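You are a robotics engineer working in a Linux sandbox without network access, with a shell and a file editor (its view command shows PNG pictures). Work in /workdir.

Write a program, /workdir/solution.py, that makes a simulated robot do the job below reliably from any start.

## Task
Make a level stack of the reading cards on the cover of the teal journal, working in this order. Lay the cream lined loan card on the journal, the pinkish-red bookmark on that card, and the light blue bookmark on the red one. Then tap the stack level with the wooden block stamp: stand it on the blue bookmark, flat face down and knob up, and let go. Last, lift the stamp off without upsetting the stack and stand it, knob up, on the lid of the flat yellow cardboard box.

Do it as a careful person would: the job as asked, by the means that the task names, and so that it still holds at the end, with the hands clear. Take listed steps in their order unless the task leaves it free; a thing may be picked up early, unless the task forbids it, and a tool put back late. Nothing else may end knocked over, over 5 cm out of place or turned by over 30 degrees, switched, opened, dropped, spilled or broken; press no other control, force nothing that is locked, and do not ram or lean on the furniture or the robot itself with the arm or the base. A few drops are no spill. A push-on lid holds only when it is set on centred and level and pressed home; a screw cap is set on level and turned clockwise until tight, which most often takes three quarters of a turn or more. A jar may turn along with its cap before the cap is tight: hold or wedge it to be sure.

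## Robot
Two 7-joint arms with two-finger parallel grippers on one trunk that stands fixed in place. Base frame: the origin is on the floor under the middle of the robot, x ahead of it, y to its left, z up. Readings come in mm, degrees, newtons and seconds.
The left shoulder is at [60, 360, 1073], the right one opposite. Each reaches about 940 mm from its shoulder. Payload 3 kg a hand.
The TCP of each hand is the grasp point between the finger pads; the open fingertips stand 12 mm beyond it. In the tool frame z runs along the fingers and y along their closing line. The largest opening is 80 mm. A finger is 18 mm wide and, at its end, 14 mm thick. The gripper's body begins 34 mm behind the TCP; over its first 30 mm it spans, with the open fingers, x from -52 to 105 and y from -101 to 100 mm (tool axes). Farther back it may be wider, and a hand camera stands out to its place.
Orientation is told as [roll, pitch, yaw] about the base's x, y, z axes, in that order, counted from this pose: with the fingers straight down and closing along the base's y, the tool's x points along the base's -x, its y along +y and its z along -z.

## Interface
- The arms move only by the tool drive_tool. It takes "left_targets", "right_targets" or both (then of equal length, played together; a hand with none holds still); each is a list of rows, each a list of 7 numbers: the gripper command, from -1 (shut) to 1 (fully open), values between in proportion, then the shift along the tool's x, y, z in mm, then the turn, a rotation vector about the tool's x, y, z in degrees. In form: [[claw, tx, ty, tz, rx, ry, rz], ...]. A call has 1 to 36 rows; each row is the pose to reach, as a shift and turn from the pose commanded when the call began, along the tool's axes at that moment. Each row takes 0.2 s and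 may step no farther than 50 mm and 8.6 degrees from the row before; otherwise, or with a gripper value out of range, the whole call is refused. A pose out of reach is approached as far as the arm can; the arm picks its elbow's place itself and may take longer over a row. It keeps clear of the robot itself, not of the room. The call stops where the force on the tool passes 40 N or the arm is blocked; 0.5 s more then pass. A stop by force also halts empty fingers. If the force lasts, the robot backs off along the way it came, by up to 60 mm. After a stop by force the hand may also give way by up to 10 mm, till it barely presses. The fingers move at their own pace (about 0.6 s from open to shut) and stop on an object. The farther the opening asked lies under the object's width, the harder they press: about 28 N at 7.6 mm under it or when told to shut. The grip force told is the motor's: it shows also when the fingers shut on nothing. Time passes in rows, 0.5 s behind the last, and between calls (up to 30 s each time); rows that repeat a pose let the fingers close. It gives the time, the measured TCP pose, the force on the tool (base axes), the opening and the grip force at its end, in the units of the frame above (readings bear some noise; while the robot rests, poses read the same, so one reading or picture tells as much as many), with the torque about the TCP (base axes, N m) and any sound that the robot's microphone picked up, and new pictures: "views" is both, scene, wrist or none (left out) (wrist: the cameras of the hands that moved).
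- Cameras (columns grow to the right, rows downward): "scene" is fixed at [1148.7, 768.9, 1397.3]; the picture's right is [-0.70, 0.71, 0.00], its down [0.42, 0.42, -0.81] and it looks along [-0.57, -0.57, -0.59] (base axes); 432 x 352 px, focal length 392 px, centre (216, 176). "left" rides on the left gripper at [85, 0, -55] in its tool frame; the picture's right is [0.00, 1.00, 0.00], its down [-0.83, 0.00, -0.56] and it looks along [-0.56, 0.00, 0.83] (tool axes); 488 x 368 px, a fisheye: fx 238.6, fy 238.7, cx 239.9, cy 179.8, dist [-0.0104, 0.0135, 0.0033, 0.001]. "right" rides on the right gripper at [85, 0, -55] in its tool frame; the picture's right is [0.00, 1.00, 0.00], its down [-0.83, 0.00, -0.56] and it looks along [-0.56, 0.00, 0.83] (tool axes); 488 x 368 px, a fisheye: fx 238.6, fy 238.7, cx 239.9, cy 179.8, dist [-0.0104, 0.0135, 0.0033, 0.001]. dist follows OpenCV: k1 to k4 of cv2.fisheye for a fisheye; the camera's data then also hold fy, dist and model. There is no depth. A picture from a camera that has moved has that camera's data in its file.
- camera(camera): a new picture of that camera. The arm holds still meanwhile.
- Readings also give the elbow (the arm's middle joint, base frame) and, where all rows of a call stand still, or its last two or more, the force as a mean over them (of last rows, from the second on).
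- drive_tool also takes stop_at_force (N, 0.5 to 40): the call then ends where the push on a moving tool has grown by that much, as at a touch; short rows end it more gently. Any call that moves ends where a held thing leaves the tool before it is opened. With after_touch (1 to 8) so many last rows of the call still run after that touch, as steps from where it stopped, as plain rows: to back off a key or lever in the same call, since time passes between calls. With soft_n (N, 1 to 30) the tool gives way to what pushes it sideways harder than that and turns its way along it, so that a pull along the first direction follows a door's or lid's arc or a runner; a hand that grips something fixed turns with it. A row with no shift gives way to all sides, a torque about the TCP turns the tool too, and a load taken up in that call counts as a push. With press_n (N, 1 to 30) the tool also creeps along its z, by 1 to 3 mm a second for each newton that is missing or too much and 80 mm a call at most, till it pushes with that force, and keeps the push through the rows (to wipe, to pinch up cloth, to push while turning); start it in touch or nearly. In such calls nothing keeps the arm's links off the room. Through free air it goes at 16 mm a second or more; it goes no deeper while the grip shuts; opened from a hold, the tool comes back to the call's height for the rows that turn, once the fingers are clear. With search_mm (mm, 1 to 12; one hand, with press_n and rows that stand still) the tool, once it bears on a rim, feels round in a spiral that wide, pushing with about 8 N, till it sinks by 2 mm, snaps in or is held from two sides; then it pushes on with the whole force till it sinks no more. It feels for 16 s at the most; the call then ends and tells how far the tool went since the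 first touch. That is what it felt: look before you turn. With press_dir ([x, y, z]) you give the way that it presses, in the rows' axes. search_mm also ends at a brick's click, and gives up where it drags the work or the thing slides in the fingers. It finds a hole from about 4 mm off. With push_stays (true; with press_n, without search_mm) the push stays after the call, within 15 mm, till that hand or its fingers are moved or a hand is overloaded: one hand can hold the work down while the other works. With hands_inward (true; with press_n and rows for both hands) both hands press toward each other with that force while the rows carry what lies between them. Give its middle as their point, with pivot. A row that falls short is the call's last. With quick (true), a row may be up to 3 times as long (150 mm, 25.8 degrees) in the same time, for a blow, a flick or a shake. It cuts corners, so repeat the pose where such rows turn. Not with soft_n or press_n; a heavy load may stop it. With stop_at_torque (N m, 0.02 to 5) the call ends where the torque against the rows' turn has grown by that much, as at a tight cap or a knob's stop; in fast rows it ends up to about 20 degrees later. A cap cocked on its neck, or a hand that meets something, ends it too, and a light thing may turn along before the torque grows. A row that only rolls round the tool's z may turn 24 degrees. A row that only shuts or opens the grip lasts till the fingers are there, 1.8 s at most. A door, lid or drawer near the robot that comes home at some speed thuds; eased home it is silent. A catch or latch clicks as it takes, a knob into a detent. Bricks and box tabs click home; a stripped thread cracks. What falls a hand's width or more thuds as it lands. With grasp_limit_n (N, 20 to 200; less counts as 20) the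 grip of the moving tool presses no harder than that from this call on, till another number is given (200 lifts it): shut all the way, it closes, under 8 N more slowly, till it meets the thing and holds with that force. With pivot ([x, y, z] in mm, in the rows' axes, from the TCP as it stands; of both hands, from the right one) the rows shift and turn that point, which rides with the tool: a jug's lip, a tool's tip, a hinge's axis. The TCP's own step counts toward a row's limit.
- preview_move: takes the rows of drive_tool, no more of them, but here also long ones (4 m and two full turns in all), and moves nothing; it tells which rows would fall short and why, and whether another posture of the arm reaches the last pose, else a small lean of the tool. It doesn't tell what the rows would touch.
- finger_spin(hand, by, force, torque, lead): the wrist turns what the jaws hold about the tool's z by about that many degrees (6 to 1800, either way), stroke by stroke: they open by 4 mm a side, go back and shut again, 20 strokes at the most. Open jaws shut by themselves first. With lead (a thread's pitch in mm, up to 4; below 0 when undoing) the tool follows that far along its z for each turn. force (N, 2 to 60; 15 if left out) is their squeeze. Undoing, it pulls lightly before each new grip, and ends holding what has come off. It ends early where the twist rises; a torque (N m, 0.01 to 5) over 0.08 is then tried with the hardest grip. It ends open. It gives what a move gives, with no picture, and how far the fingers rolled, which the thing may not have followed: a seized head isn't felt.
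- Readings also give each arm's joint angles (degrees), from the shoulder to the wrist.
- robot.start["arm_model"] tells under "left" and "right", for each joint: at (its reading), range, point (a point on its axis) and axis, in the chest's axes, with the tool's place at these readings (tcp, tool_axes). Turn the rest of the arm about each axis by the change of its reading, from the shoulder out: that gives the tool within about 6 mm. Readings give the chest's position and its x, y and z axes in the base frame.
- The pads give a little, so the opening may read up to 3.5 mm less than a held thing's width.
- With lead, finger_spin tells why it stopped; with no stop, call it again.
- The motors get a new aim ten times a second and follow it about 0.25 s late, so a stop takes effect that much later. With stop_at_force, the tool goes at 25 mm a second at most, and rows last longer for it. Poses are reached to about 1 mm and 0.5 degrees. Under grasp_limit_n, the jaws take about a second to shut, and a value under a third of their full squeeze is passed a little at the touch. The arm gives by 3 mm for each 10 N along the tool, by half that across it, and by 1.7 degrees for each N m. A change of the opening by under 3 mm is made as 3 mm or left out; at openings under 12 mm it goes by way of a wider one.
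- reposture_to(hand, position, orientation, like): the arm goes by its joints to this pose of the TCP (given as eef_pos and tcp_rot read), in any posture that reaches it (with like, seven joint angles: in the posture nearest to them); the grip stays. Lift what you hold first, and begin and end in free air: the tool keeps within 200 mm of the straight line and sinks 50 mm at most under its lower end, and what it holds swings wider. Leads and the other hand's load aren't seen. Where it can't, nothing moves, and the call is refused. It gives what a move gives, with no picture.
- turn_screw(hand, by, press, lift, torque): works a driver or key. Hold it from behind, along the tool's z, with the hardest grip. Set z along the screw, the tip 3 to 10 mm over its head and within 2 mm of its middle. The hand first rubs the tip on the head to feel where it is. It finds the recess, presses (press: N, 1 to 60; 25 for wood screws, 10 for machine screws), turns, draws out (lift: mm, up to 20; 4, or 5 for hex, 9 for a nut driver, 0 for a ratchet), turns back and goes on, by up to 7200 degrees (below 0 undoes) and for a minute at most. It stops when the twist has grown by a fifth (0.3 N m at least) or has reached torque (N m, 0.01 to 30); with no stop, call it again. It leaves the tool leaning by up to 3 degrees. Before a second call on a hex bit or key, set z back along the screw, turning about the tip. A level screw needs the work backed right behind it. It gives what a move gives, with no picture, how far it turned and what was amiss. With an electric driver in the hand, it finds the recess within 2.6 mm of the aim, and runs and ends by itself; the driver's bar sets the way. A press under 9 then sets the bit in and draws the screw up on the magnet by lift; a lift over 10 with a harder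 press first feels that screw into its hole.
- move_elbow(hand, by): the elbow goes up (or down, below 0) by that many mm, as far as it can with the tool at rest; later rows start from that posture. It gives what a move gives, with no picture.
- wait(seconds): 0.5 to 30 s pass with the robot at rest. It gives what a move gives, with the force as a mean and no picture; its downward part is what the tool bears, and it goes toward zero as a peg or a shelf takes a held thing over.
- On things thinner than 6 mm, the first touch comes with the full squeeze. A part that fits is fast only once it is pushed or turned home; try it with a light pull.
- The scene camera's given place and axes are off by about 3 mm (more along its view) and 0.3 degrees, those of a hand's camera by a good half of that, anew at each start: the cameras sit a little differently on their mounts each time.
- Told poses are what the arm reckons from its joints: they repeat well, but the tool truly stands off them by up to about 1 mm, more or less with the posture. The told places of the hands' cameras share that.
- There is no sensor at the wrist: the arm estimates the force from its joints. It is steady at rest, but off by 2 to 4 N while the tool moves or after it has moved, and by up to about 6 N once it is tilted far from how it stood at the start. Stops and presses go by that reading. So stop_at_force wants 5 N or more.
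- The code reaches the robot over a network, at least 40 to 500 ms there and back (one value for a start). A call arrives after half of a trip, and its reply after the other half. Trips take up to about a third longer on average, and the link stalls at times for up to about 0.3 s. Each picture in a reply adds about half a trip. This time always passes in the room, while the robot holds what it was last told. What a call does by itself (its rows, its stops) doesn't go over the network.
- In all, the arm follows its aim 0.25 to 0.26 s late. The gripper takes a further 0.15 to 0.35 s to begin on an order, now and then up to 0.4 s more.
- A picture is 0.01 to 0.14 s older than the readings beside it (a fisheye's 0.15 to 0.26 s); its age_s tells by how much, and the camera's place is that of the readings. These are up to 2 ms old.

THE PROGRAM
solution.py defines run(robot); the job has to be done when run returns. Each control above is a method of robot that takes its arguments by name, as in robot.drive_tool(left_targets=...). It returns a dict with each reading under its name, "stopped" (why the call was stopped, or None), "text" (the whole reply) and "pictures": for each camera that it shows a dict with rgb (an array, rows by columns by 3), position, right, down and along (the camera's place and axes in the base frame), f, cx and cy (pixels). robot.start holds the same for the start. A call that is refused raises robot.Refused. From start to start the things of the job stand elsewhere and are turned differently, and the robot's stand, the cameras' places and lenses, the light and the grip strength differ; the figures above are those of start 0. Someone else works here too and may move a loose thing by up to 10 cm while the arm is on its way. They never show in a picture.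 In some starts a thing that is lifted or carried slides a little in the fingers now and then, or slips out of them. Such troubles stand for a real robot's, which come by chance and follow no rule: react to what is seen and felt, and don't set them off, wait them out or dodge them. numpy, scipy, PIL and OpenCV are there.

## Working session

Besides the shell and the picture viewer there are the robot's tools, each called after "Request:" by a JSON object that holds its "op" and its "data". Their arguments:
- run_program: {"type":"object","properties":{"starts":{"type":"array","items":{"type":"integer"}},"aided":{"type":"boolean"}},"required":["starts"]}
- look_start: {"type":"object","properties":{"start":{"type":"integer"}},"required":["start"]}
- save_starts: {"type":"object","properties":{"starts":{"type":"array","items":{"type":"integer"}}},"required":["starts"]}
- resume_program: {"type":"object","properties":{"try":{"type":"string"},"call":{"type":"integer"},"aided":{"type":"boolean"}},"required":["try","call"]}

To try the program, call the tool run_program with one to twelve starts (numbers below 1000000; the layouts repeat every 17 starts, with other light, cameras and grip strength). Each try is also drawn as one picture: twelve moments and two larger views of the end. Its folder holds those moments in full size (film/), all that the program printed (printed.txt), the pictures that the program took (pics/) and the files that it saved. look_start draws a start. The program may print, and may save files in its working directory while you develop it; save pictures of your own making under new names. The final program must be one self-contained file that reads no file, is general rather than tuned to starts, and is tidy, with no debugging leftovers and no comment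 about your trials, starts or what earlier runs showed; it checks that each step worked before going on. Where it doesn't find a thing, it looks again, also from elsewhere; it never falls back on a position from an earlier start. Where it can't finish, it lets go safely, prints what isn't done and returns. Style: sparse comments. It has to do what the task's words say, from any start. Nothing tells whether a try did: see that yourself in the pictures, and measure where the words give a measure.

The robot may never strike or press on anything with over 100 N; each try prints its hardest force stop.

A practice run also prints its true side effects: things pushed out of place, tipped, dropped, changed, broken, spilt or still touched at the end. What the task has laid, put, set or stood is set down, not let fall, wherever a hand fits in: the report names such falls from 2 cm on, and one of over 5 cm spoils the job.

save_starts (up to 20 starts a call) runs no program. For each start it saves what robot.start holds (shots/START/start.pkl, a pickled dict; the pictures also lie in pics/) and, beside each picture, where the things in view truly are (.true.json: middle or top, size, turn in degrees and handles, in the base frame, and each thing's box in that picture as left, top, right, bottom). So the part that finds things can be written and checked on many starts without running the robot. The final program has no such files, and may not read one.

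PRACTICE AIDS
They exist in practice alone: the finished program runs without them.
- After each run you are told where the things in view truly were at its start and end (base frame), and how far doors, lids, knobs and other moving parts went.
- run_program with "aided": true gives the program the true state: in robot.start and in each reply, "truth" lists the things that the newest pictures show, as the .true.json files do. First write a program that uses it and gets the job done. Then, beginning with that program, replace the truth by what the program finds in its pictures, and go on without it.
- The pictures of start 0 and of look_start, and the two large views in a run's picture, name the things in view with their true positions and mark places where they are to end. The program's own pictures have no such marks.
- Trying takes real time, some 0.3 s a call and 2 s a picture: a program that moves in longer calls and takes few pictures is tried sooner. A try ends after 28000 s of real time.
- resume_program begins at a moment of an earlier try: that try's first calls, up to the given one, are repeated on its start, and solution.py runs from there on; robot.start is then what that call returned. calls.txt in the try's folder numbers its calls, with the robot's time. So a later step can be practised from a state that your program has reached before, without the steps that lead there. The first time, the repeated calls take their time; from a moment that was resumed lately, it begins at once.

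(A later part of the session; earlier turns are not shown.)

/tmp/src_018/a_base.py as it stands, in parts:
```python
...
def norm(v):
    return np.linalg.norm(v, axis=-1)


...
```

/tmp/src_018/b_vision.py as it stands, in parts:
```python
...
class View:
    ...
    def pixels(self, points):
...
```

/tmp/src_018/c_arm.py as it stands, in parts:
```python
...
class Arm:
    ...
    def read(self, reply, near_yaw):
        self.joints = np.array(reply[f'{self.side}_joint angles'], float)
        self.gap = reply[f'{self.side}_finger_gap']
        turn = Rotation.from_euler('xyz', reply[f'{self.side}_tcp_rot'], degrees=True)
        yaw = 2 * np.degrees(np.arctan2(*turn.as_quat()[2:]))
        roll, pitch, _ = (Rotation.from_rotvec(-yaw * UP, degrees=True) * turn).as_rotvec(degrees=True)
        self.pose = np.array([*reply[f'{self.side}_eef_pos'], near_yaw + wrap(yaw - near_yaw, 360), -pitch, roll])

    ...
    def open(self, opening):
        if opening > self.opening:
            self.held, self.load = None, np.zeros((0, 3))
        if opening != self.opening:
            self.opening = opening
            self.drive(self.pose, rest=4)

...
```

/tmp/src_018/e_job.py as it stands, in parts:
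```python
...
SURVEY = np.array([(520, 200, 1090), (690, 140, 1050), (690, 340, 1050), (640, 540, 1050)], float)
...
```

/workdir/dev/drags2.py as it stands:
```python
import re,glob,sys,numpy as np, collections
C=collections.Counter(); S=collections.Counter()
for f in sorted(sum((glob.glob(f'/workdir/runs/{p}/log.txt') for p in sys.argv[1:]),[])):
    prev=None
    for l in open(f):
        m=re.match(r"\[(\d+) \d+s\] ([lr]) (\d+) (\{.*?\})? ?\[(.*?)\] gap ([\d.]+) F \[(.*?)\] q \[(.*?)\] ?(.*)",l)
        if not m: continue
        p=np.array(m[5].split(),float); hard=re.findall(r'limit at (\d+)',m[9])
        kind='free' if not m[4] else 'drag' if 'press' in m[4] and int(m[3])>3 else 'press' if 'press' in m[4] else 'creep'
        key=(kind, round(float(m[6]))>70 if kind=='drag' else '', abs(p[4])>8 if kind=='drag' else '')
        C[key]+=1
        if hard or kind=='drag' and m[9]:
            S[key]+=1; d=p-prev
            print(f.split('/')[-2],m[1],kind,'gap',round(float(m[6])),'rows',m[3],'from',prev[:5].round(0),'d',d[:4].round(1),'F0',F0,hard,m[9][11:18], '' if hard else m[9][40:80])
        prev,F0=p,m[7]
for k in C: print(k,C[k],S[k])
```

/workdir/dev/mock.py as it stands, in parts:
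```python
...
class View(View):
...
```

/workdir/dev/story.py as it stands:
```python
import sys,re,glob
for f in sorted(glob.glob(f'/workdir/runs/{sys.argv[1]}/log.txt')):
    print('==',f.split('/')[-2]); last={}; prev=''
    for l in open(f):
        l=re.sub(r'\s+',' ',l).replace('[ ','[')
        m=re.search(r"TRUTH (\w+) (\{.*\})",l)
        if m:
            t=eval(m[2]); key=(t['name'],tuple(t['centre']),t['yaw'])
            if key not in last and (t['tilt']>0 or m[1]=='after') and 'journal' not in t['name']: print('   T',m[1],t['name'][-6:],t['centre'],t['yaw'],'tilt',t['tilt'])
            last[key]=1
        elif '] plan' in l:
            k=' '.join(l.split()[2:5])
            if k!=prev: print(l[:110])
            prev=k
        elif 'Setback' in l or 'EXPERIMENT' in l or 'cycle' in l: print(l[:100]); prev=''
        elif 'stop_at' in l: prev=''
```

Request:
{"op": "run_program", "data": {"starts": [0,1,2,4,5,10,14,16], "aided": true}}

```text
start 0: the program ran to its end; ended at 760 s after 305 calls; force stops 3, the hardest at 49 N; side effects: none; picture: runs/018_start0/film.png
truly, at the start (base frame, mm): loan card middle [584.0, 507.0, 760.0], turned 117.0 degrees; hand-bound journal middle [674.0, 190.0, 769.0], turned -137.0 degrees; wooden bookmark middle [663.0, -33.0, 761.0], turned 132.0 degrees; wooden bookmark middle [623.0, -285.0, 761.0], turned -65.0 degrees; rubber stamp middle [871.0, 451.0, 796.0], turned 42.0 degrees; book plate box middle [787.0, -142.0, 771.0], turned 3.0 degrees; tag embosser lever middle [941.0, -147.0, 979.0], turned to -0.0 degrees (shut 0.0, open 70.0); press-on nail set middle [817.0, 343.0, 771.0], turned -84.0 degrees
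truly, at the end (base frame, mm): loan card middle [673.0, 195.0, 778.0], turned 132.0 degrees; hand-bound journal middle [674.0, 191.0, 769.0], turned -138.0 degrees; wooden bookmark middle [673.0, 194.0, 780.0], turned 133.0 degrees; wooden bookmark middle [668.0, 191.0, 783.0], turned -47.0 degrees; rubber stamp middle [791.0, -142.0, 818.0], turned 31.0 degrees; book plate box middle [788.0, -142.0, 771.0], turned 3.0 degrees
truly, parts that move: tag embosser lever turns from 0 (shut) to 70 (open) degrees: -0 at the start, -0 to -0 on the way, -0 at the end; badge press lever turns from 0 (shut) to 70 (open) degrees: -0 at the start, -0 to -0 on the way, -0 at the end; badge press ram slides from -1 (shut) to 34 (open) mm: -0 at the start, -0 to -0 on the way, -0 at the end; badge press die slide slides from 0 (shut) to 65 (open) mm: 0 at the start, 0 to 0 on the way, 0 at the end; nail lamp 60 second button slides from 0 (shut) to 3 (open) mm: -0 at the start, -0 to -0 on the way, -0 at the end; nail lamp 30 second button slides from 0 (shut) to 3 (open) mm: -0 at the start, -0 to -0 on the way, -0 at the end; nail lamp tray slides from 0 (shut) to 120 (open) mm: 0 at the start, 0 to 0 on the way, 0 at the end; tag embosser ram slides from -1 (shut) to 30 (open) mm: -0 at the start, -0 to -0 on the way, -0 at the end
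Setback: the blue slipped from the fingers
Setback: the stamp slipped from the fingers
Setback: the stamp slipped from the fingers

start 1: the program ran to its end; ended at 635 s after 289 calls; force stops 1, the hardest at 40 N; side effects: none; picture: runs/018_start1/film.png
truly, at the start (base frame, mm): loan card middle [729.0, 493.0, 760.0], turned 121.0 degrees; hand-bound journal middle [598.0, 62.0, 769.0], turned 24.0 degrees; wooden bookmark middle [596.0, -91.0, 761.0], turned 0.0 degrees; wooden bookmark middle [590.0, -193.0, 761.0], turned 128.0 degrees; rubber stamp middle [883.0, 120.0, 796.0], turned -136.0 degrees; book plate box middle [735.0, -437.0, 771.0], turned 123.0 degrees; tag embosser lever middle [863.0, -251.0, 979.0], turned to -0.0 degrees (shut 0.0, open 70.0); tag embosser ram middle [878.0, -252.0, 824.0], slid to -0.0 (shut -1.0, open 30.0); leather tag middle [812.0, -343.0, 762.0], turned -94.0 degrees; badge middle [807.0, -117.0, 763.0], turned -94.0 degrees; badge middle [875.0, -121.0, 763.0], turned -85.0 degrees; leather tag middle [906.0, -349.0, 762.0], turned -89.0 degrees; badge press lever middle [913.0, -4.0, 1064.0], turned to -0.0 degrees (shut 0.0, open 70.0); badge middle [943.0, -126.0, 763.0], turned -76.0 degrees; badge press ram middle [935.0, -5.0, 853.0], slid to -0.0 (shut -1.0, open 34.0); book press hand wheel middle [927.0, -566.0, 952.0], turned to 0.0 degrees (shut 0.0, open 1080.0)
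truly, at the end (base frame, mm): loan card middle [597.0, 64.0, 778.0], turned 113.0 degrees; hand-bound journal middle [598.0, 62.0, 769.0], turned 24.0 degrees; wooden bookmark middle [599.0, 60.0, 780.0], turned -67.0 degrees; wooden bookmark middle [599.0, 61.0, 783.0], turned 112.0 degrees; rubber stamp middle [733.0, -439.0, 818.0], turned 179.0 degrees; book plate box middle [736.0, -437.0, 771.0], turned 123.0 degrees
truly, parts that move: tag embosser lever turns from 0 (shut) to 70 (open) degrees: -0 at the start, -0 to -0 on the way, -0 at the end; tag embosser ram slides from -1 (shut) to 30 (open) mm: -0 at the start, -0 to -0 on the way, -0 at the end; badge press lever turns from 0 (shut) to 70 (open) degrees: -0 at the start, -0 to -0 on the way, -0 at the end; badge press ram slides from -1 (shut) to 34 (open) mm: -0 at the start, -0 to -0 on the way, -0 at the end; book press hand wheel turns from 0 (shut) to 1080 (open) degrees: 0 at the start, 0 to 0 on the way, 0 at the end; nail lamp 60 second button slides from 0 (shut) to 3 (open) mm: -0 at the start, -0 to -0 on the way, -0 at the end; badge press die slide slides from 0 (shut) to 65 (open) mm: 0 at the start, 0 to 0 on the way, 0 at the end; book press platen slides from -1 (shut) to 40 (open) mm: 0 at the start, 0 to 0 on the way, 0 at the end
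Setback: the blue slipped from the fingers
Setback: the stamp slipped from the fingers
Setback: the stamp slipped from the fingers

start 2: the program ran to its end; ended at 625 s after 295 calls; force stops 1, the hardest at 49 N; side effects: none; picture: runs/018_start2/film.png
truly, at the start (base frame, mm): loan card middle [608.0, 291.0, 760.0], turned -142.0 degrees; hand-bound journal middle [583.0, 38.0, 769.0], turned -168.0 degrees; wooden bookmark middle [730.0, -98.0, 761.0], turned 81.0 degrees; wooden bookmark middle [614.0, -247.0, 761.0], turned -125.0 degrees; rubber stamp middle [781.0, 82.0, 796.0], turned -140.0 degrees; book plate box middle [708.0, -484.0, 771.0], turned 22.0 degrees; tag embosser lever middle [913.0, -207.0, 979.0], turned to -0.0 degrees (shut 0.0, open 70.0); badge press lever middle [928.0, 45.0, 1064.0], turned to -0.0 degrees (shut 0.0, open 70.0)
truly, at the end (base frame, mm): loan card middle [578.0, 44.0, 778.0], turned 105.0 degrees; hand-bound journal middle [583.0, 38.0, 769.0], turned -168.0 degrees; wooden bookmark middle [582.0, 38.0, 780.0], turned 104.0 degrees; wooden bookmark middle [583.0, 36.0, 783.0], turned -75.0 degrees; rubber stamp middle [707.0, -481.0, 818.0], turned -68.0 degrees; book plate box middle [708.0, -484.0, 771.0], turned 22.0 degrees
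truly, parts that move: tag embosser lever turns from 0 (shut) to 70 (open) degrees: -0 at the start, -0 to -0 on the way, -0 at the end; badge press lever turns from 0 (shut) to 70 (open) degrees: -0 at the start, -0 to -0 on the way, -0 at the end; badge press ram slides from -1 (shut) to 34 (open) mm: -0 at the start, -0 to -0 on the way, -0 at the end; badge press die slide slides from 0 (shut) to 65 (open) mm: 0 at the start, 0 to 0 on the way, 0 at the end; nail lamp 60 second button slides from 0 (shut) to 3 (open) mm: -0 at the start, -0 to -0 on the way, -0 at the end; nail lamp 30 second button slides from 0 (shut) to 3 (open) mm: -0 at the start, -0 to -0 on the way, -0 at the end; nail lamp tray slides from 0 (shut) to 120 (open) mm: 0 at the start, 0 to 0 on the way, 0 at the end; photo printer ribbon lid turns from 0 (shut) to 100 (open) degrees: -0 at the start, -0 to -0 on the way, -0 at the end
Setback: the fingers missed the blue
Setback: the blue slipped from the fingers
Setback: the stamp slipped from the fingers
Setback: the stamp slipped from the fingers

start 4: the program ran to its end; ended at 450 s after 208 calls; force stops 0; side effects: none; picture: runs/018_start4/film.png
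truly, at the start (base frame, mm): loan card middle [728.0, 483.0, 760.0], turned -45.0 degrees; hand-bound journal middle [646.0, 172.0, 769.0], turned 177.0 degrees; wooden bookmark middle [745.0, 149.0, 761.0], turned 93.0 degrees; wooden bookmark middle [697.0, -178.0, 761.0], turned 116.0 degrees; rubber stamp middle [791.0, 144.0, 796.0], turned 175.0 degrees; book plate box middle [661.0, -404.0, 771.0], turned 92.0 degrees; press-on nail set middle [780.0, 299.0, 771.0], turned -87.0 degrees; press-on nail set middle [825.0, 301.0, 771.0], turned -83.0 degrees; tag embosser lever middle [885.0, -196.0, 979.0], turned to -0.0 degrees (shut 0.0, open 70.0); press-on nail set middle [870.0, 304.0, 771.0], turned -79.0 degrees; badge middle [812.0, -70.0, 763.0], turned -87.0 degrees; leather tag middle [846.0, -294.0, 762.0], turned -87.0 degrees; tag embosser ram middle [900.0, -195.0, 824.0], slid to -0.0 (shut -1.0, open 30.0); badge press lever middle [903.0, 56.0, 1064.0], turned to -0.0 degrees (shut 0.0, open 70.0)
truly, at the end (base frame, mm): loan card middle [647.0, 172.0, 778.0], turned -92.0 degrees; hand-bound journal middle [646.0, 172.0, 769.0], turned 177.0 degrees; wooden bookmark middle [645.0, 168.0, 780.0], turned 88.0 degrees; wooden bookmark middle [645.0, 163.0, 783.0], turned 88.0 degrees; rubber stamp middle [660.0, -403.0, 818.0], turned 92.0 degrees; book plate box middle [661.0, -404.0, 771.0], turned 92.0 degrees
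truly, parts that move: tag embosser lever turns from 0 (shut) to 70 (open) degrees: -0 at the start, -0 to -0 on the way, -0 at the end; tag embosser ram slides from -1 (shut) to 30 (open) mm: -0 at the start, -0 to -0 on the way, -0 at the end; badge press lever turns from 0 (shut) to 70 (open) degrees: -0 at the start, -0 to -0 on the way, -0 at the end; badge press ram slides from -1 (shut) to 34 (open) mm: -0 at the start, -0 to -0 on the way, -0 at the end; badge press die slide slides from 0 (shut) to 65 (open) mm: 0 at the start, 0 to 0 on the way, 0 at the end; nail lamp 60 second button slides from 0 (shut) to 3 (open) mm: -0 at the start, -0 to -0 on the way, -0 at the end; nail lamp 30 second button slides from 0 (shut) to 3 (open) mm: -0 at the start, -0 to -0 on the way, -0 at the end; nail lamp tray slides from 0 (shut) to 120 (open) mm: 0 at the start, 0 to 0 on the way, 0 at the end
Setback: the stamp slipped from the fingers
Setback: the stamp slipped from the fingers

start 5: the program crashed; ended at 856 s after 400 calls; force stops 0; side effects: stamp tipped; picture: runs/018_start5/film.png
truly, at the start (base frame, mm): loan card middle [582.0, 425.0, 760.0], turned -47.0 degrees; hand-bound journal middle [577.0, 189.0, 769.0], turned -175.0 degrees; wooden bookmark middle [608.0, -41.0, 761.0], turned 169.0 degrees; wooden bookmark middle [577.0, -162.0, 761.0], turned 172.0 degrees; rubber stamp middle [813.0, 108.0, 796.0], turned -79.0 degrees; book plate box middle [731.0, -477.0, 771.0], turned 128.0 degrees; press-on nail set middle [792.0, 302.0, 771.0], turned -90.0 degrees; tag embosser lever middle [868.0, -197.0, 979.0], turned to -0.0 degrees (shut 0.0, open 70.0); press-on nail set middle [837.0, 303.0, 771.0], turned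 -86.0 degrees; badge press lever middle [901.0, 53.0, 1064.0], turned to -0.0 degrees (shut 0.0, open 70.0); press-on nail set middle [882.0, 303.0, 771.0], turned -82.0 degrees; leather tag middle [824.0, -292.0, 762.0], turned -90.0 degrees; tag embosser ram middle [883.0, -197.0, 824.0], slid to -0.0 (shut -1.0, open 30.0); nail lamp 60 second button middle [961.0, 428.0, 852.0], slid to -0.0 (shut 0.0, open 3.0); badge press ram middle [922.0, 53.0, 853.0], slid to -0.0 (shut -1.0, open 34.0); badge middle [803.0, -68.0, 763.0], turned -90.0 degrees
truly, at the end (base frame, mm): loan card middle [578.0, 189.0, 778.0], turned -85.0 degrees; hand-bound journal middle [577.0, 189.0, 769.0], turned -175.0 degrees; wooden bookmark middle [579.0, 191.0, 780.0], turned 95.0 degrees; wooden bookmark middle [577.0, 195.0, 783.0], turned 94.0 degrees; rubber stamp middle [611.0, 115.0, 785.0], turned -4.0 degrees; book plate box middle [731.0, -477.0, 771.0], turned 128.0 degrees
truly, parts that move: tag embosser lever turns from 0 (shut) to 70 (open) degrees: -0 at the start, -0 to -0 on the way, -0 at the end; badge press lever turns from 0 (shut) to 70 (open) degrees: -0 at the start, -0 to -0 on the way, -0 at the end; tag embosser ram slides from -1 (shut) to 30 (open) mm: -0 at the start, -0 to -0 on the way, -0 at the end; nail lamp 60 second button slides from 0 (shut) to 3 (open) mm: -0 at the start, -0 to -0 on the way, -0 at the end; badge press ram slides from -1 (shut) to 34 (open) mm: -0 at the start, -0 to -0 on the way, -0 at the end; badge press die slide slides from 0 (shut) to 65 (open) mm: 0 at the start, 0 to 0 on the way, 0 at the end; nail lamp 30 second button slides from 0 (shut) to 3 (open) mm: -0 at the start, -0 to -0 on the way, -0 at the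 end; nail lamp tray slides from 0 (shut) to 120 (open) mm: 0 at the start, 0 to 0 on the way, 0 at the end
Setback: the red slipped from the fingers
Setback: the blue slipped from the fingers
Setback: the blue slipped from the fingers
Setback: the stamp slipped from the fingers
Setback: the stamp slipped from the fingers
Setback: the stamp slipped from the fingers
Setback: the stamp slipped from the fingers
Traceback (most recent call last):
  File "solution.py", line 1717, in run
    job.work()
    ~~~~~~~~^^
  File "solution.py", line 1643, in work
    self.advance()
    ~~~~~~~~~~~~^^
  File "solution.py", line 1582, in advance
    self.stand_up()
    ~~~~~~~~~~~~~^^
  File "solution.py", line 1474, in stand_up
    plan = desk.plan_righting(self.arms, fallen)
  File "solution.py", line 1066, in plan_righting
    costs = self.rate(arm, paths, joints, OPENING[FALLEN], FALLEN, supports, np.inf if arm.held else BAD)[0]
            ~~~~~~~~~^^^^^^^^^^^^^^^^^^^^^^^^^^^^^^^^^^^^^^^^^^^^^^^^^^^^^^^^^^^^^^^^^^^^^^^^^^^^^^^^^^^^
  File "solution.py", line 1010, in rate
    self.room(tips, name, *supports).min(-1))
    ~~~~~~~~~^^^^^^^^^^^^^^^^^^^^^^^
  File "solution.py", line 883, in room
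    return np.min([thing.distance(points) for name, thing in self.things.items() if name not in skipped], 0)
           ~~~~~~^^^^^^^^^^^^^^^^^^^^^^^^^^^^^^^^^^^^^^^^^^^^^^^^^^^^^^^^^^^^^^^^^^^^^^^^^^^^^^^^^^^^^^^^^^^
ValueError: zero-size array to reduction operation minimum which has no identity

start 10: the program crashed; ended at 533 s after 222 calls; force stops 0; side effects: stamp tipped; picture: runs/018_start10/film.png
truly, at the start (base frame, mm): loan card middle [722.0, 382.0, 760.0], turned 88.0 degrees; hand-bound journal middle [615.0, 172.0, 769.0], turned 149.0 degrees; wooden bookmark middle [725.0, -33.0, 761.0], turned 148.0 degrees; wooden bookmark middle [725.0, -160.0, 761.0], turned -154.0 degrees; rubber stamp middle [824.0, 102.0, 796.0], turned 13.0 degrees; book plate box middle [665.0, -329.0, 771.0], turned -37.0 degrees; press-on nail set middle [811.0, 320.0, 771.0], turned -85.0 degrees; press-on nail set middle [856.0, 324.0, 771.0], turned -81.0 degrees; tag embosser lever middle [933.0, -171.0, 979.0], turned to -0.0 degrees (shut 0.0, open 70.0); press-on nail set middle [901.0, 328.0, 771.0], turned -77.0 degrees; badge press lever middle [943.0, 81.0, 1064.0], turned to -0.0 degrees (shut 0.0, open 70.0); leather tag middle [898.0, -270.0, 762.0], turned -85.0 degrees
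truly, at the end (base frame, mm): loan card middle [618.0, 173.0, 778.0], turned 58.0 degrees; hand-bound journal middle [615.0, 172.0, 769.0], turned 149.0 degrees; wooden bookmark middle [609.0, 176.0, 780.0], turned -115.0 degrees; wooden bookmark middle [606.0, 177.0, 783.0], turned 65.0 degrees; rubber stamp middle [702.0, 155.0, 781.0], turned -102.0 degrees; book plate box middle [665.0, -329.0, 771.0], turned -37.0 degrees
truly, parts that move: tag embosser lever turns from 0 (shut) to 70 (open) degrees: -0 at the start, -0 to -0 on the way, -0 at the end; badge press lever turns from 0 (shut) to 70 (open) degrees: -0 at the start, -0 to -0 on the way, -0 at the end; badge press ram slides from -1 (shut) to 34 (open) mm: -0 at the start, -0 to -0 on the way, -0 at the end; badge press die slide slides from 0 (shut) to 65 (open) mm: 0 at the start, 0 to 0 on the way, 0 at the end; nail lamp 60 second button slides from 0 (shut) to 3 (open) mm: -0 at the start, -0 to -0 on the way, -0 at the end; nail lamp 30 second button slides from 0 (shut) to 3 (open) mm: -0 at the start, -0 to -0 on the way, -0 at the end; nail lamp tray slides from 0 (shut) to 120 (open) mm: 0 at the start, 0 to 0 on the way, 0 at the end; photo printer ribbon lid turns from 0 (shut) to 100 (open) degrees: -0 at the start, -0 to -0 on the way, -0 at the end
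Setback: the red slipped from the fingers
Setback: the stamp slipped from the fingers
Setback: not found: stamp
Setback: not found: stamp
Traceback (most recent call last):
  File "solution.py", line 1717, in run
    job.work()
    ~~~~~~~~^^
  File "solution.py", line 1643, in work
    self.advance()
    ~~~~~~~~~~~~^^
  File "solution.py", line 1582, in advance
    self.stand_up()
    ~~~~~~~~~~~~~^^
  File "solution.py", line 1474, in stand_up
    plan = desk.plan_righting(self.arms, fallen)
  File "solution.py", line 1066, in plan_righting
    costs = self.rate(arm, paths, joints, OPENING[FALLEN], FALLEN, supports, np.inf if arm.held else BAD)[0]
            ~~~~~~~~~^^^^^^^^^^^^^^^^^^^^^^^^^^^^^^^^^^^^^^^^^^^^^^^^^^^^^^^^^^^^^^^^^^^^^^^^^^^^^^^^^^^^
  File "solution.py", line 1010, in rate
    self.room(tips, name, *supports).min(-1))
    ~~~~~~~~~^^^^^^^^^^^^^^^^^^^^^^^
  File "solution.py", line 883, in room
    return np.min([thing.distance(points) for name, thing in self.things.items() if name not in skipped], 0)
           ~~~~~~^^^^^^^^^^^^^^^^^^^^^^^^^^^^^^^^^^^^^^^^^^^^^^^^^^^^^^^^^^^^^^^^^^^^^^^^^^^^^^^^^^^^^^^^^^^
ValueError: zero-size array to reduction operation minimum which has no identity

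start 14: the program ran to its end; ended at 800 s after 399 calls; force stops 2, the hardest at 40 N; side effects: bookmark tipped; picture: runs/018_start14/film.png
truly, at the start (base frame, mm): loan card middle [762.0, 467.0, 760.0], turned 103.0 degrees; hand-bound journal middle [652.0, 279.0, 769.0], turned 136.0 degrees; wooden bookmark middle [789.0, 65.0, 761.0], turned 107.0 degrees; wooden bookmark middle [627.0, -81.0, 761.0], turned -94.0 degrees; rubber stamp middle [836.0, 192.0, 796.0], turned 113.0 degrees; book plate box middle [717.0, -75.0, 771.0], turned -179.0 degrees; badge middle [832.0, -82.0, 763.0], turned -88.0 degrees; tag embosser lever middle [901.0, -210.0, 979.0], turned to -0.0 degrees (shut 0.0, open 70.0); badge press lever middle [926.0, 41.0, 1064.0], turned to -0.0 degrees (shut 0.0, open 70.0); tag embosser ram middle [917.0, -209.0, 824.0], slid to -0.0 (shut -1.0, open 30.0); badge middle [900.0, -80.0, 763.0], turned -79.0 degrees; press-on nail set middle [809.0, 287.0, 771.0], turned -88.0 degrees; leather tag middle [860.0, -306.0, 762.0], turned -88.0 degrees
truly, at the end (base frame, mm): loan card middle [652.0, 283.0, 778.0], turned 52.0 degrees; hand-bound journal middle [651.0, 279.0, 769.0], turned 136.0 degrees; wooden bookmark middle [649.0, 285.0, 780.0], turned 53.0 degrees; wooden bookmark middle [658.0, 139.0, 778.0], turned -125.0 degrees; rubber stamp middle [836.0, 192.0, 796.0], turned 113.0 degrees; book plate box middle [717.0, -75.0, 771.0], turned -179.0 degrees
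truly, parts that move: tag embosser lever turns from 0 (shut) to 70 (open) degrees: -0 at the start, -0 to -0 on the way, -0 at the end; badge press lever turns from 0 (shut) to 70 (open) degrees: -0 at the start, -0 to -0 on the way, -0 at the end; tag embosser ram slides from -1 (shut) to 30 (open) mm: -0 at the start, -0 to -0 on the way, -0 at the end; badge press ram slides from -1 (shut) to 34 (open) mm: -0 at the start, -0 to -0 on the way, -0 at the end; badge press die slide slides from 0 (shut) to 65 (open) mm: 0 at the start, 0 to 0 on the way, 0 at the end; nail lamp 60 second button slides from 0 (shut) to 3 (open) mm: -0 at the start, -0 to -0 on the way, -0 at the end; nail lamp 30 second button slides from 0 (shut) to 3 (open) mm: -0 at the start, -0 to -0 on the way, -0 at the end; nail lamp tray slides from 0 (shut) to 120 (open) mm: 0 at the start, 0 to 0 on the way, 0 at the end
Setback: the blue slipped from the fingers
Setback: not found: blue
Setback: not found: blue
Setback: not found: blue
Setback: not found: blue
Setback: not found: blue
Setback: not found: blue
Setback: not found: blue
Setback: not found: blue
Setback: not found: blue
Setback: not found: blue
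Setback: not found: blue
Not done: lay the blue bookmark on the red one
Not done: tap the stack with the stamp
Not done: stand the stamp on the box

start 16: the program ran to its end; ended at 923 s after 442 calls; force stops 0; side effects: none; picture: runs/018_start16/film.png
truly, at the start (base frame, mm): loan card middle [708.0, 402.0, 760.0], turned -157.0 degrees; hand-bound journal middle [653.0, 242.0, 769.0], turned 127.0 degrees; wooden bookmark middle [630.0, -84.0, 761.0], turned 155.0 degrees; wooden bookmark middle [580.0, -180.0, 761.0], turned -173.0 degrees; rubber stamp middle [835.0, -91.0, 796.0], turned 75.0 degrees; book plate box middle [640.0, -300.0, 771.0], turned -108.0 degrees; press-on nail set middle [847.0, 193.0, 771.0], turned -96.0 degrees; press-on nail set middle [892.0, 189.0, 771.0], turned -92.0 degrees; tag embosser lever middle [870.0, -312.0, 979.0], turned to -0.0 degrees (shut 0.0, open 70.0); press-on nail set middle [937.0, 184.0, 771.0], turned -88.0 degrees; badge middle [819.0, -176.0, 763.0], turned -96.0 degrees
truly, at the end (base frame, mm): loan card middle [652.0, 245.0, 778.0], turned 44.0 degrees; hand-bound journal middle [653.0, 242.0, 769.0], turned 127.0 degrees; wooden bookmark middle [653.0, 245.0, 780.0], turned -136.0 degrees; wooden bookmark middle [656.0, 245.0, 783.0], turned 45.0 degrees; rubber stamp middle [638.0, -298.0, 818.0], turned -51.0 degrees; book plate box middle [640.0, -300.0, 771.0], turned -108.0 degrees
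truly, parts that move: tag embosser lever turns from 0 (shut) to 70 (open) degrees: -0 at the start, -0 to -0 on the way, -0 at the end; badge press lever turns from 0 (shut) to 70 (open) degrees: -0 at the start, -0 to -0 on the way, -0 at the end; badge press ram slides from -1 (shut) to 34 (open) mm: -0 at the start, -0 to -0 on the way, -0 at the end; badge press die slide slides from 0 (shut) to 65 (open) mm: 0 at the start, 0 to 0 on the way, 0 at the end; nail lamp 60 second button slides from 0 (shut) to 3 (open) mm: -0 at the start, -0 to -0 on the way, -0 at the end; nail lamp 30 second button slides from 0 (shut) to 3 (open) mm: -0 at the start, -0 to -0 on the way, -0 at the end; nail lamp tray slides from 0 (shut) to 120 (open) mm: 0 at the start, 0 to 0 on the way, 0 at the end; tag embosser ram slides from -1 (shut) to 30 (open) mm: -0 at the start, -0 to -0 on the way, -0 at the end
Setback: the left arm fell short
Setback: the red slipped from the fingers
Setback: the blue slipped from the fingers
Setback: the stamp slipped from the fingers
Setback: the stamp slipped from the fingers
```

```bash
cd /workdir; python3 dev/story.py '018_start10' | cut -c1-100 | tail -12; python3 dev/story.py '018_start14' | uniq -f2 | tail -7;  python3 dev/story.py '018_start5' | tail -22; grep -B3 "fell short" runs/018_start16/log.txt | sed -E 's/  +/ /g' | cut -c1-200; python3 dev/drags2.py '018*' | sed -E 's/  +/ /g; s/\.([] ])/\1/g; s/np.//g'
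```

```text
[26 53s] plan card left 1.0 [0. 0. 13. 270. 0. 0.] 80 [591. 531. 760.] -22 
[39 96s] plan card left 1.5 [-25. 0. 13. 270. 0. 0.] 20 [527. 522. 760.] -17 
[50 123s] plan card left 1.3 [-25. 0. 13. 270. 0. 0.] 20 [527. 522. 760.] -18 
[77 196s] plan red left 2.3 [0. 0. 12. 180. 0. 0.] 52 [618. 175. 778.] -122 
[87 219s] Setback: the red slipped from the fingers 
[113 264s] plan blue right 10.8 [0. 0. 12. 0. 0. 0.] 52 [619. 176. 781.] 238 
[132 327s] plan stamp left 8.5 [0. 0. 60. 345. 15. 0.] 60 [615. 179. 784.] 238 
[145 364s] EXPERIMENT dropped stamp 
[146 371s] Setback: the stamp slipped from the fingers 
   T seen  stamp [702.0, 155.0, 781.0] -102.0 tilt 112
[174 425s] Setback: not found: stamp 
[195 476s] Setback: not found: stamp 
[124 238s] EXPERIMENT dropped blue 
[125 243s] Setback: the blue slipped from the fingers 
   T seen okmark [642.0, 152.0, 771.0] -121.0 tilt 18
[152 279s] plan blue left 6.9 [0. -6. 15. 270. 0. 0.] 80 [686. 114. 760.] 57 
[177 346s] Setback: not found: blue 
   T seen okmark [658.0, 139.0, 778.0] -125.0 tilt 90
[201 374s] Setback: not found: blue 
[86 175s] EXPERIMENT dropped red 
[87 183s] Setback: the red slipped from the fingers 
[113 217s] plan blue right 9.0 [0. 0. 12. 180. 0. 0.] 52 [580. 191. 781.] 275 
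[124 252s] EXPERIMENT dropped blue 
[125 257s] Setback: the blue slipped from the fingers 
[151 292s] plan blue right 9.3 [0. 0. 12. 0. 0. 0.] 52 [580. 191. 781.] 95 
[162 339s] Setback: the blue slipped from the fingers 
[189 375s] plan stamp left 8.5 [0. 0. 60. 240. 15. 0.] 60 [579. 195. 784.] 276 
[199 424s] EXPERIMENT dropped stamp 
[200 429s] Setback: the stamp slipped from the fingers 
   T seen  stamp [743.0, 231.0, 774.0] 155.0 tilt 92
[227 469s] plan fallen stamp left 15.0 [-0. 0. 17. 0. 0. 0.] 42 [746. 210. 760.] 180 
[245 538s] plan fallen stamp left 4.2 [26. 0. 17. 0. -38. 0.] 42 [722. 210. 780.] 360 
[262 577s] plan stamp left 2.6 [0. 0. 60. 270. 0. 0.] 60 [579. 195. 784.] 96 
[270 591s] EXPERIMENT dropped stamp 
[271 595s] Setback: the stamp slipped from the fingers 
[297 630s] plan stamp left 5.8 [0. 0. 60. 90. 0. 0.] 60 [579. 195. 784.] 276 
[305 676s] Setback: the stamp slipped from the fingers 
[331 711s] plan stamp left 6.5 [0. 0. 60. 270. 0. 0.] 60 [579. 195. 784.] 96 
[349 778s] plan stamp right 15.5 [0. 0. 60. 270. 40. 0.] 60 [727. -480. 782.] 427 
[361 812s] Setback: the stamp slipped from the fingers 
   T seen  stamp [611.0, 115.0, 785.0] -4.0 tilt 69
[66 143s] route 1 [[574.0, 432.0, 858.0, 74.0], [621.0, 355.0, 858.0, 25.0], [669.0, 277.0, 859.0, -24.0]] 22.5 98.0
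[68 143s] EXPERIMENT dropped card
[69 149s] l 21 [626.9 345.9 873.2 20.1 -0.1 -57.9] gap 0.3 F [ 4 1 -1] q [ -5 25 -7 123 80 61 -53] 
[69 149s] Setback: the left arm fell short
018_start0 34 drag gap 80 rows 21 from [585 506 773 27 0] d [ 2.1 0 0.1 12.6] F0 1 -1 8 [] row 7 ( on the tool changed by as much as was as
018_start0 45 drag gap 80 rows 17 from [ 584 507 773 -146 -0] d [ 5.5 -0.5 0.1 17.9] F0 -3 -1 8 ['40'] row 9 ( 
018_start0 54 drag gap 80 rows 13 from [ 590 506 773 -134 -0] d [1.7 0.4 0.5 2.7] F0 -2 -1 7 ['40'] row 3 ( 
018_start0 65 drag gap 80 rows 13 from [593 504 773 48 0] d [0.6 2.4 0.3 3.6] F0 -2 1 8 ['49'] row 3 ( 
018_start1 46 drag gap 20 rows 21 from [667 492 773 68 -0] d [-74.3 4.8 0.1 0.5] F0 -2 -2 8 ['40'] row 21 
018_start14 93 free gap 80 rows 2 from [652 278 790 -50 0] d [ 0 -0.1 0.1 -0.2] F0 -1 1 7 ['40'] row 2 ( 
018_start14 167 drag gap 80 rows 17 from [667 130 772 -32 -0] d [ 22.9 -17.8 0.1 -2.3] F0 0 0 3 ['40'] row 17 
018_start2 34 drag gap 80 rows 13 from [609 290 773 -52 -0] d [ -9.9 -0.6 0.2 -23.2] F0 -4 0 8 ['49'] row 12 
('free', '', '') 1424 1
('creep', '', '') 249 0
('press', '', '') 33 0
('drag', True, False_) 24 6
('drag', False, False_) 15 1
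('drag', True, True_) 3 0
```

```bash
cd /workdir && cat > dev/crop.py <<'EOF'
"""python3 dev/crop.py RUN SURVEY x y z [RUN SURVEY x y z ...]: crops of survey views round a point"""
import sys,pickle,glob
OFFLINE=True
for f in sorted(glob.glob('/workdir/src/*.py')) + ['/workdir/dev/debug.py']: exec(compile(open(f).read(), f, 'exec'))
rows=[]; a=sys.argv[1:]
for i in range(0,len(a),5):
    pics=pickle.load(open(f'/workdir/runs/{a[i]}/views{a[i+1]}.pkl','rb')); p=np.array(a[i+2:i+5],float)
    vs=sorted((View(q) for q in pics),key=lambda v:norm(v.eye-p)); out=[]
    for v in vs:
        u=v.pixels(p)
        if 20<u[0]<470 and 10<u[1]<300:
            r=int(95*v.picture['f']/norm(v.eye-p))
            out.append(cv2.resize(cv2.getRectSubPix(np.asarray(v.picture['rgb']),(2*r,2*r),tuple(map(float,u))),(240,240),interpolation=cv2.INTER_CUBIC))
    rows.append(np.hstack((out+[0*out[0]]*5)[:5]))
cv2.imwrite('/workdir/dev/o.png',np.vstack(rows)[...,::-1])
EOF
python3 dev/crop.py 018_start14 2 658 139 778 018_start10 3 702 155 781
```

```text
(no output)
```

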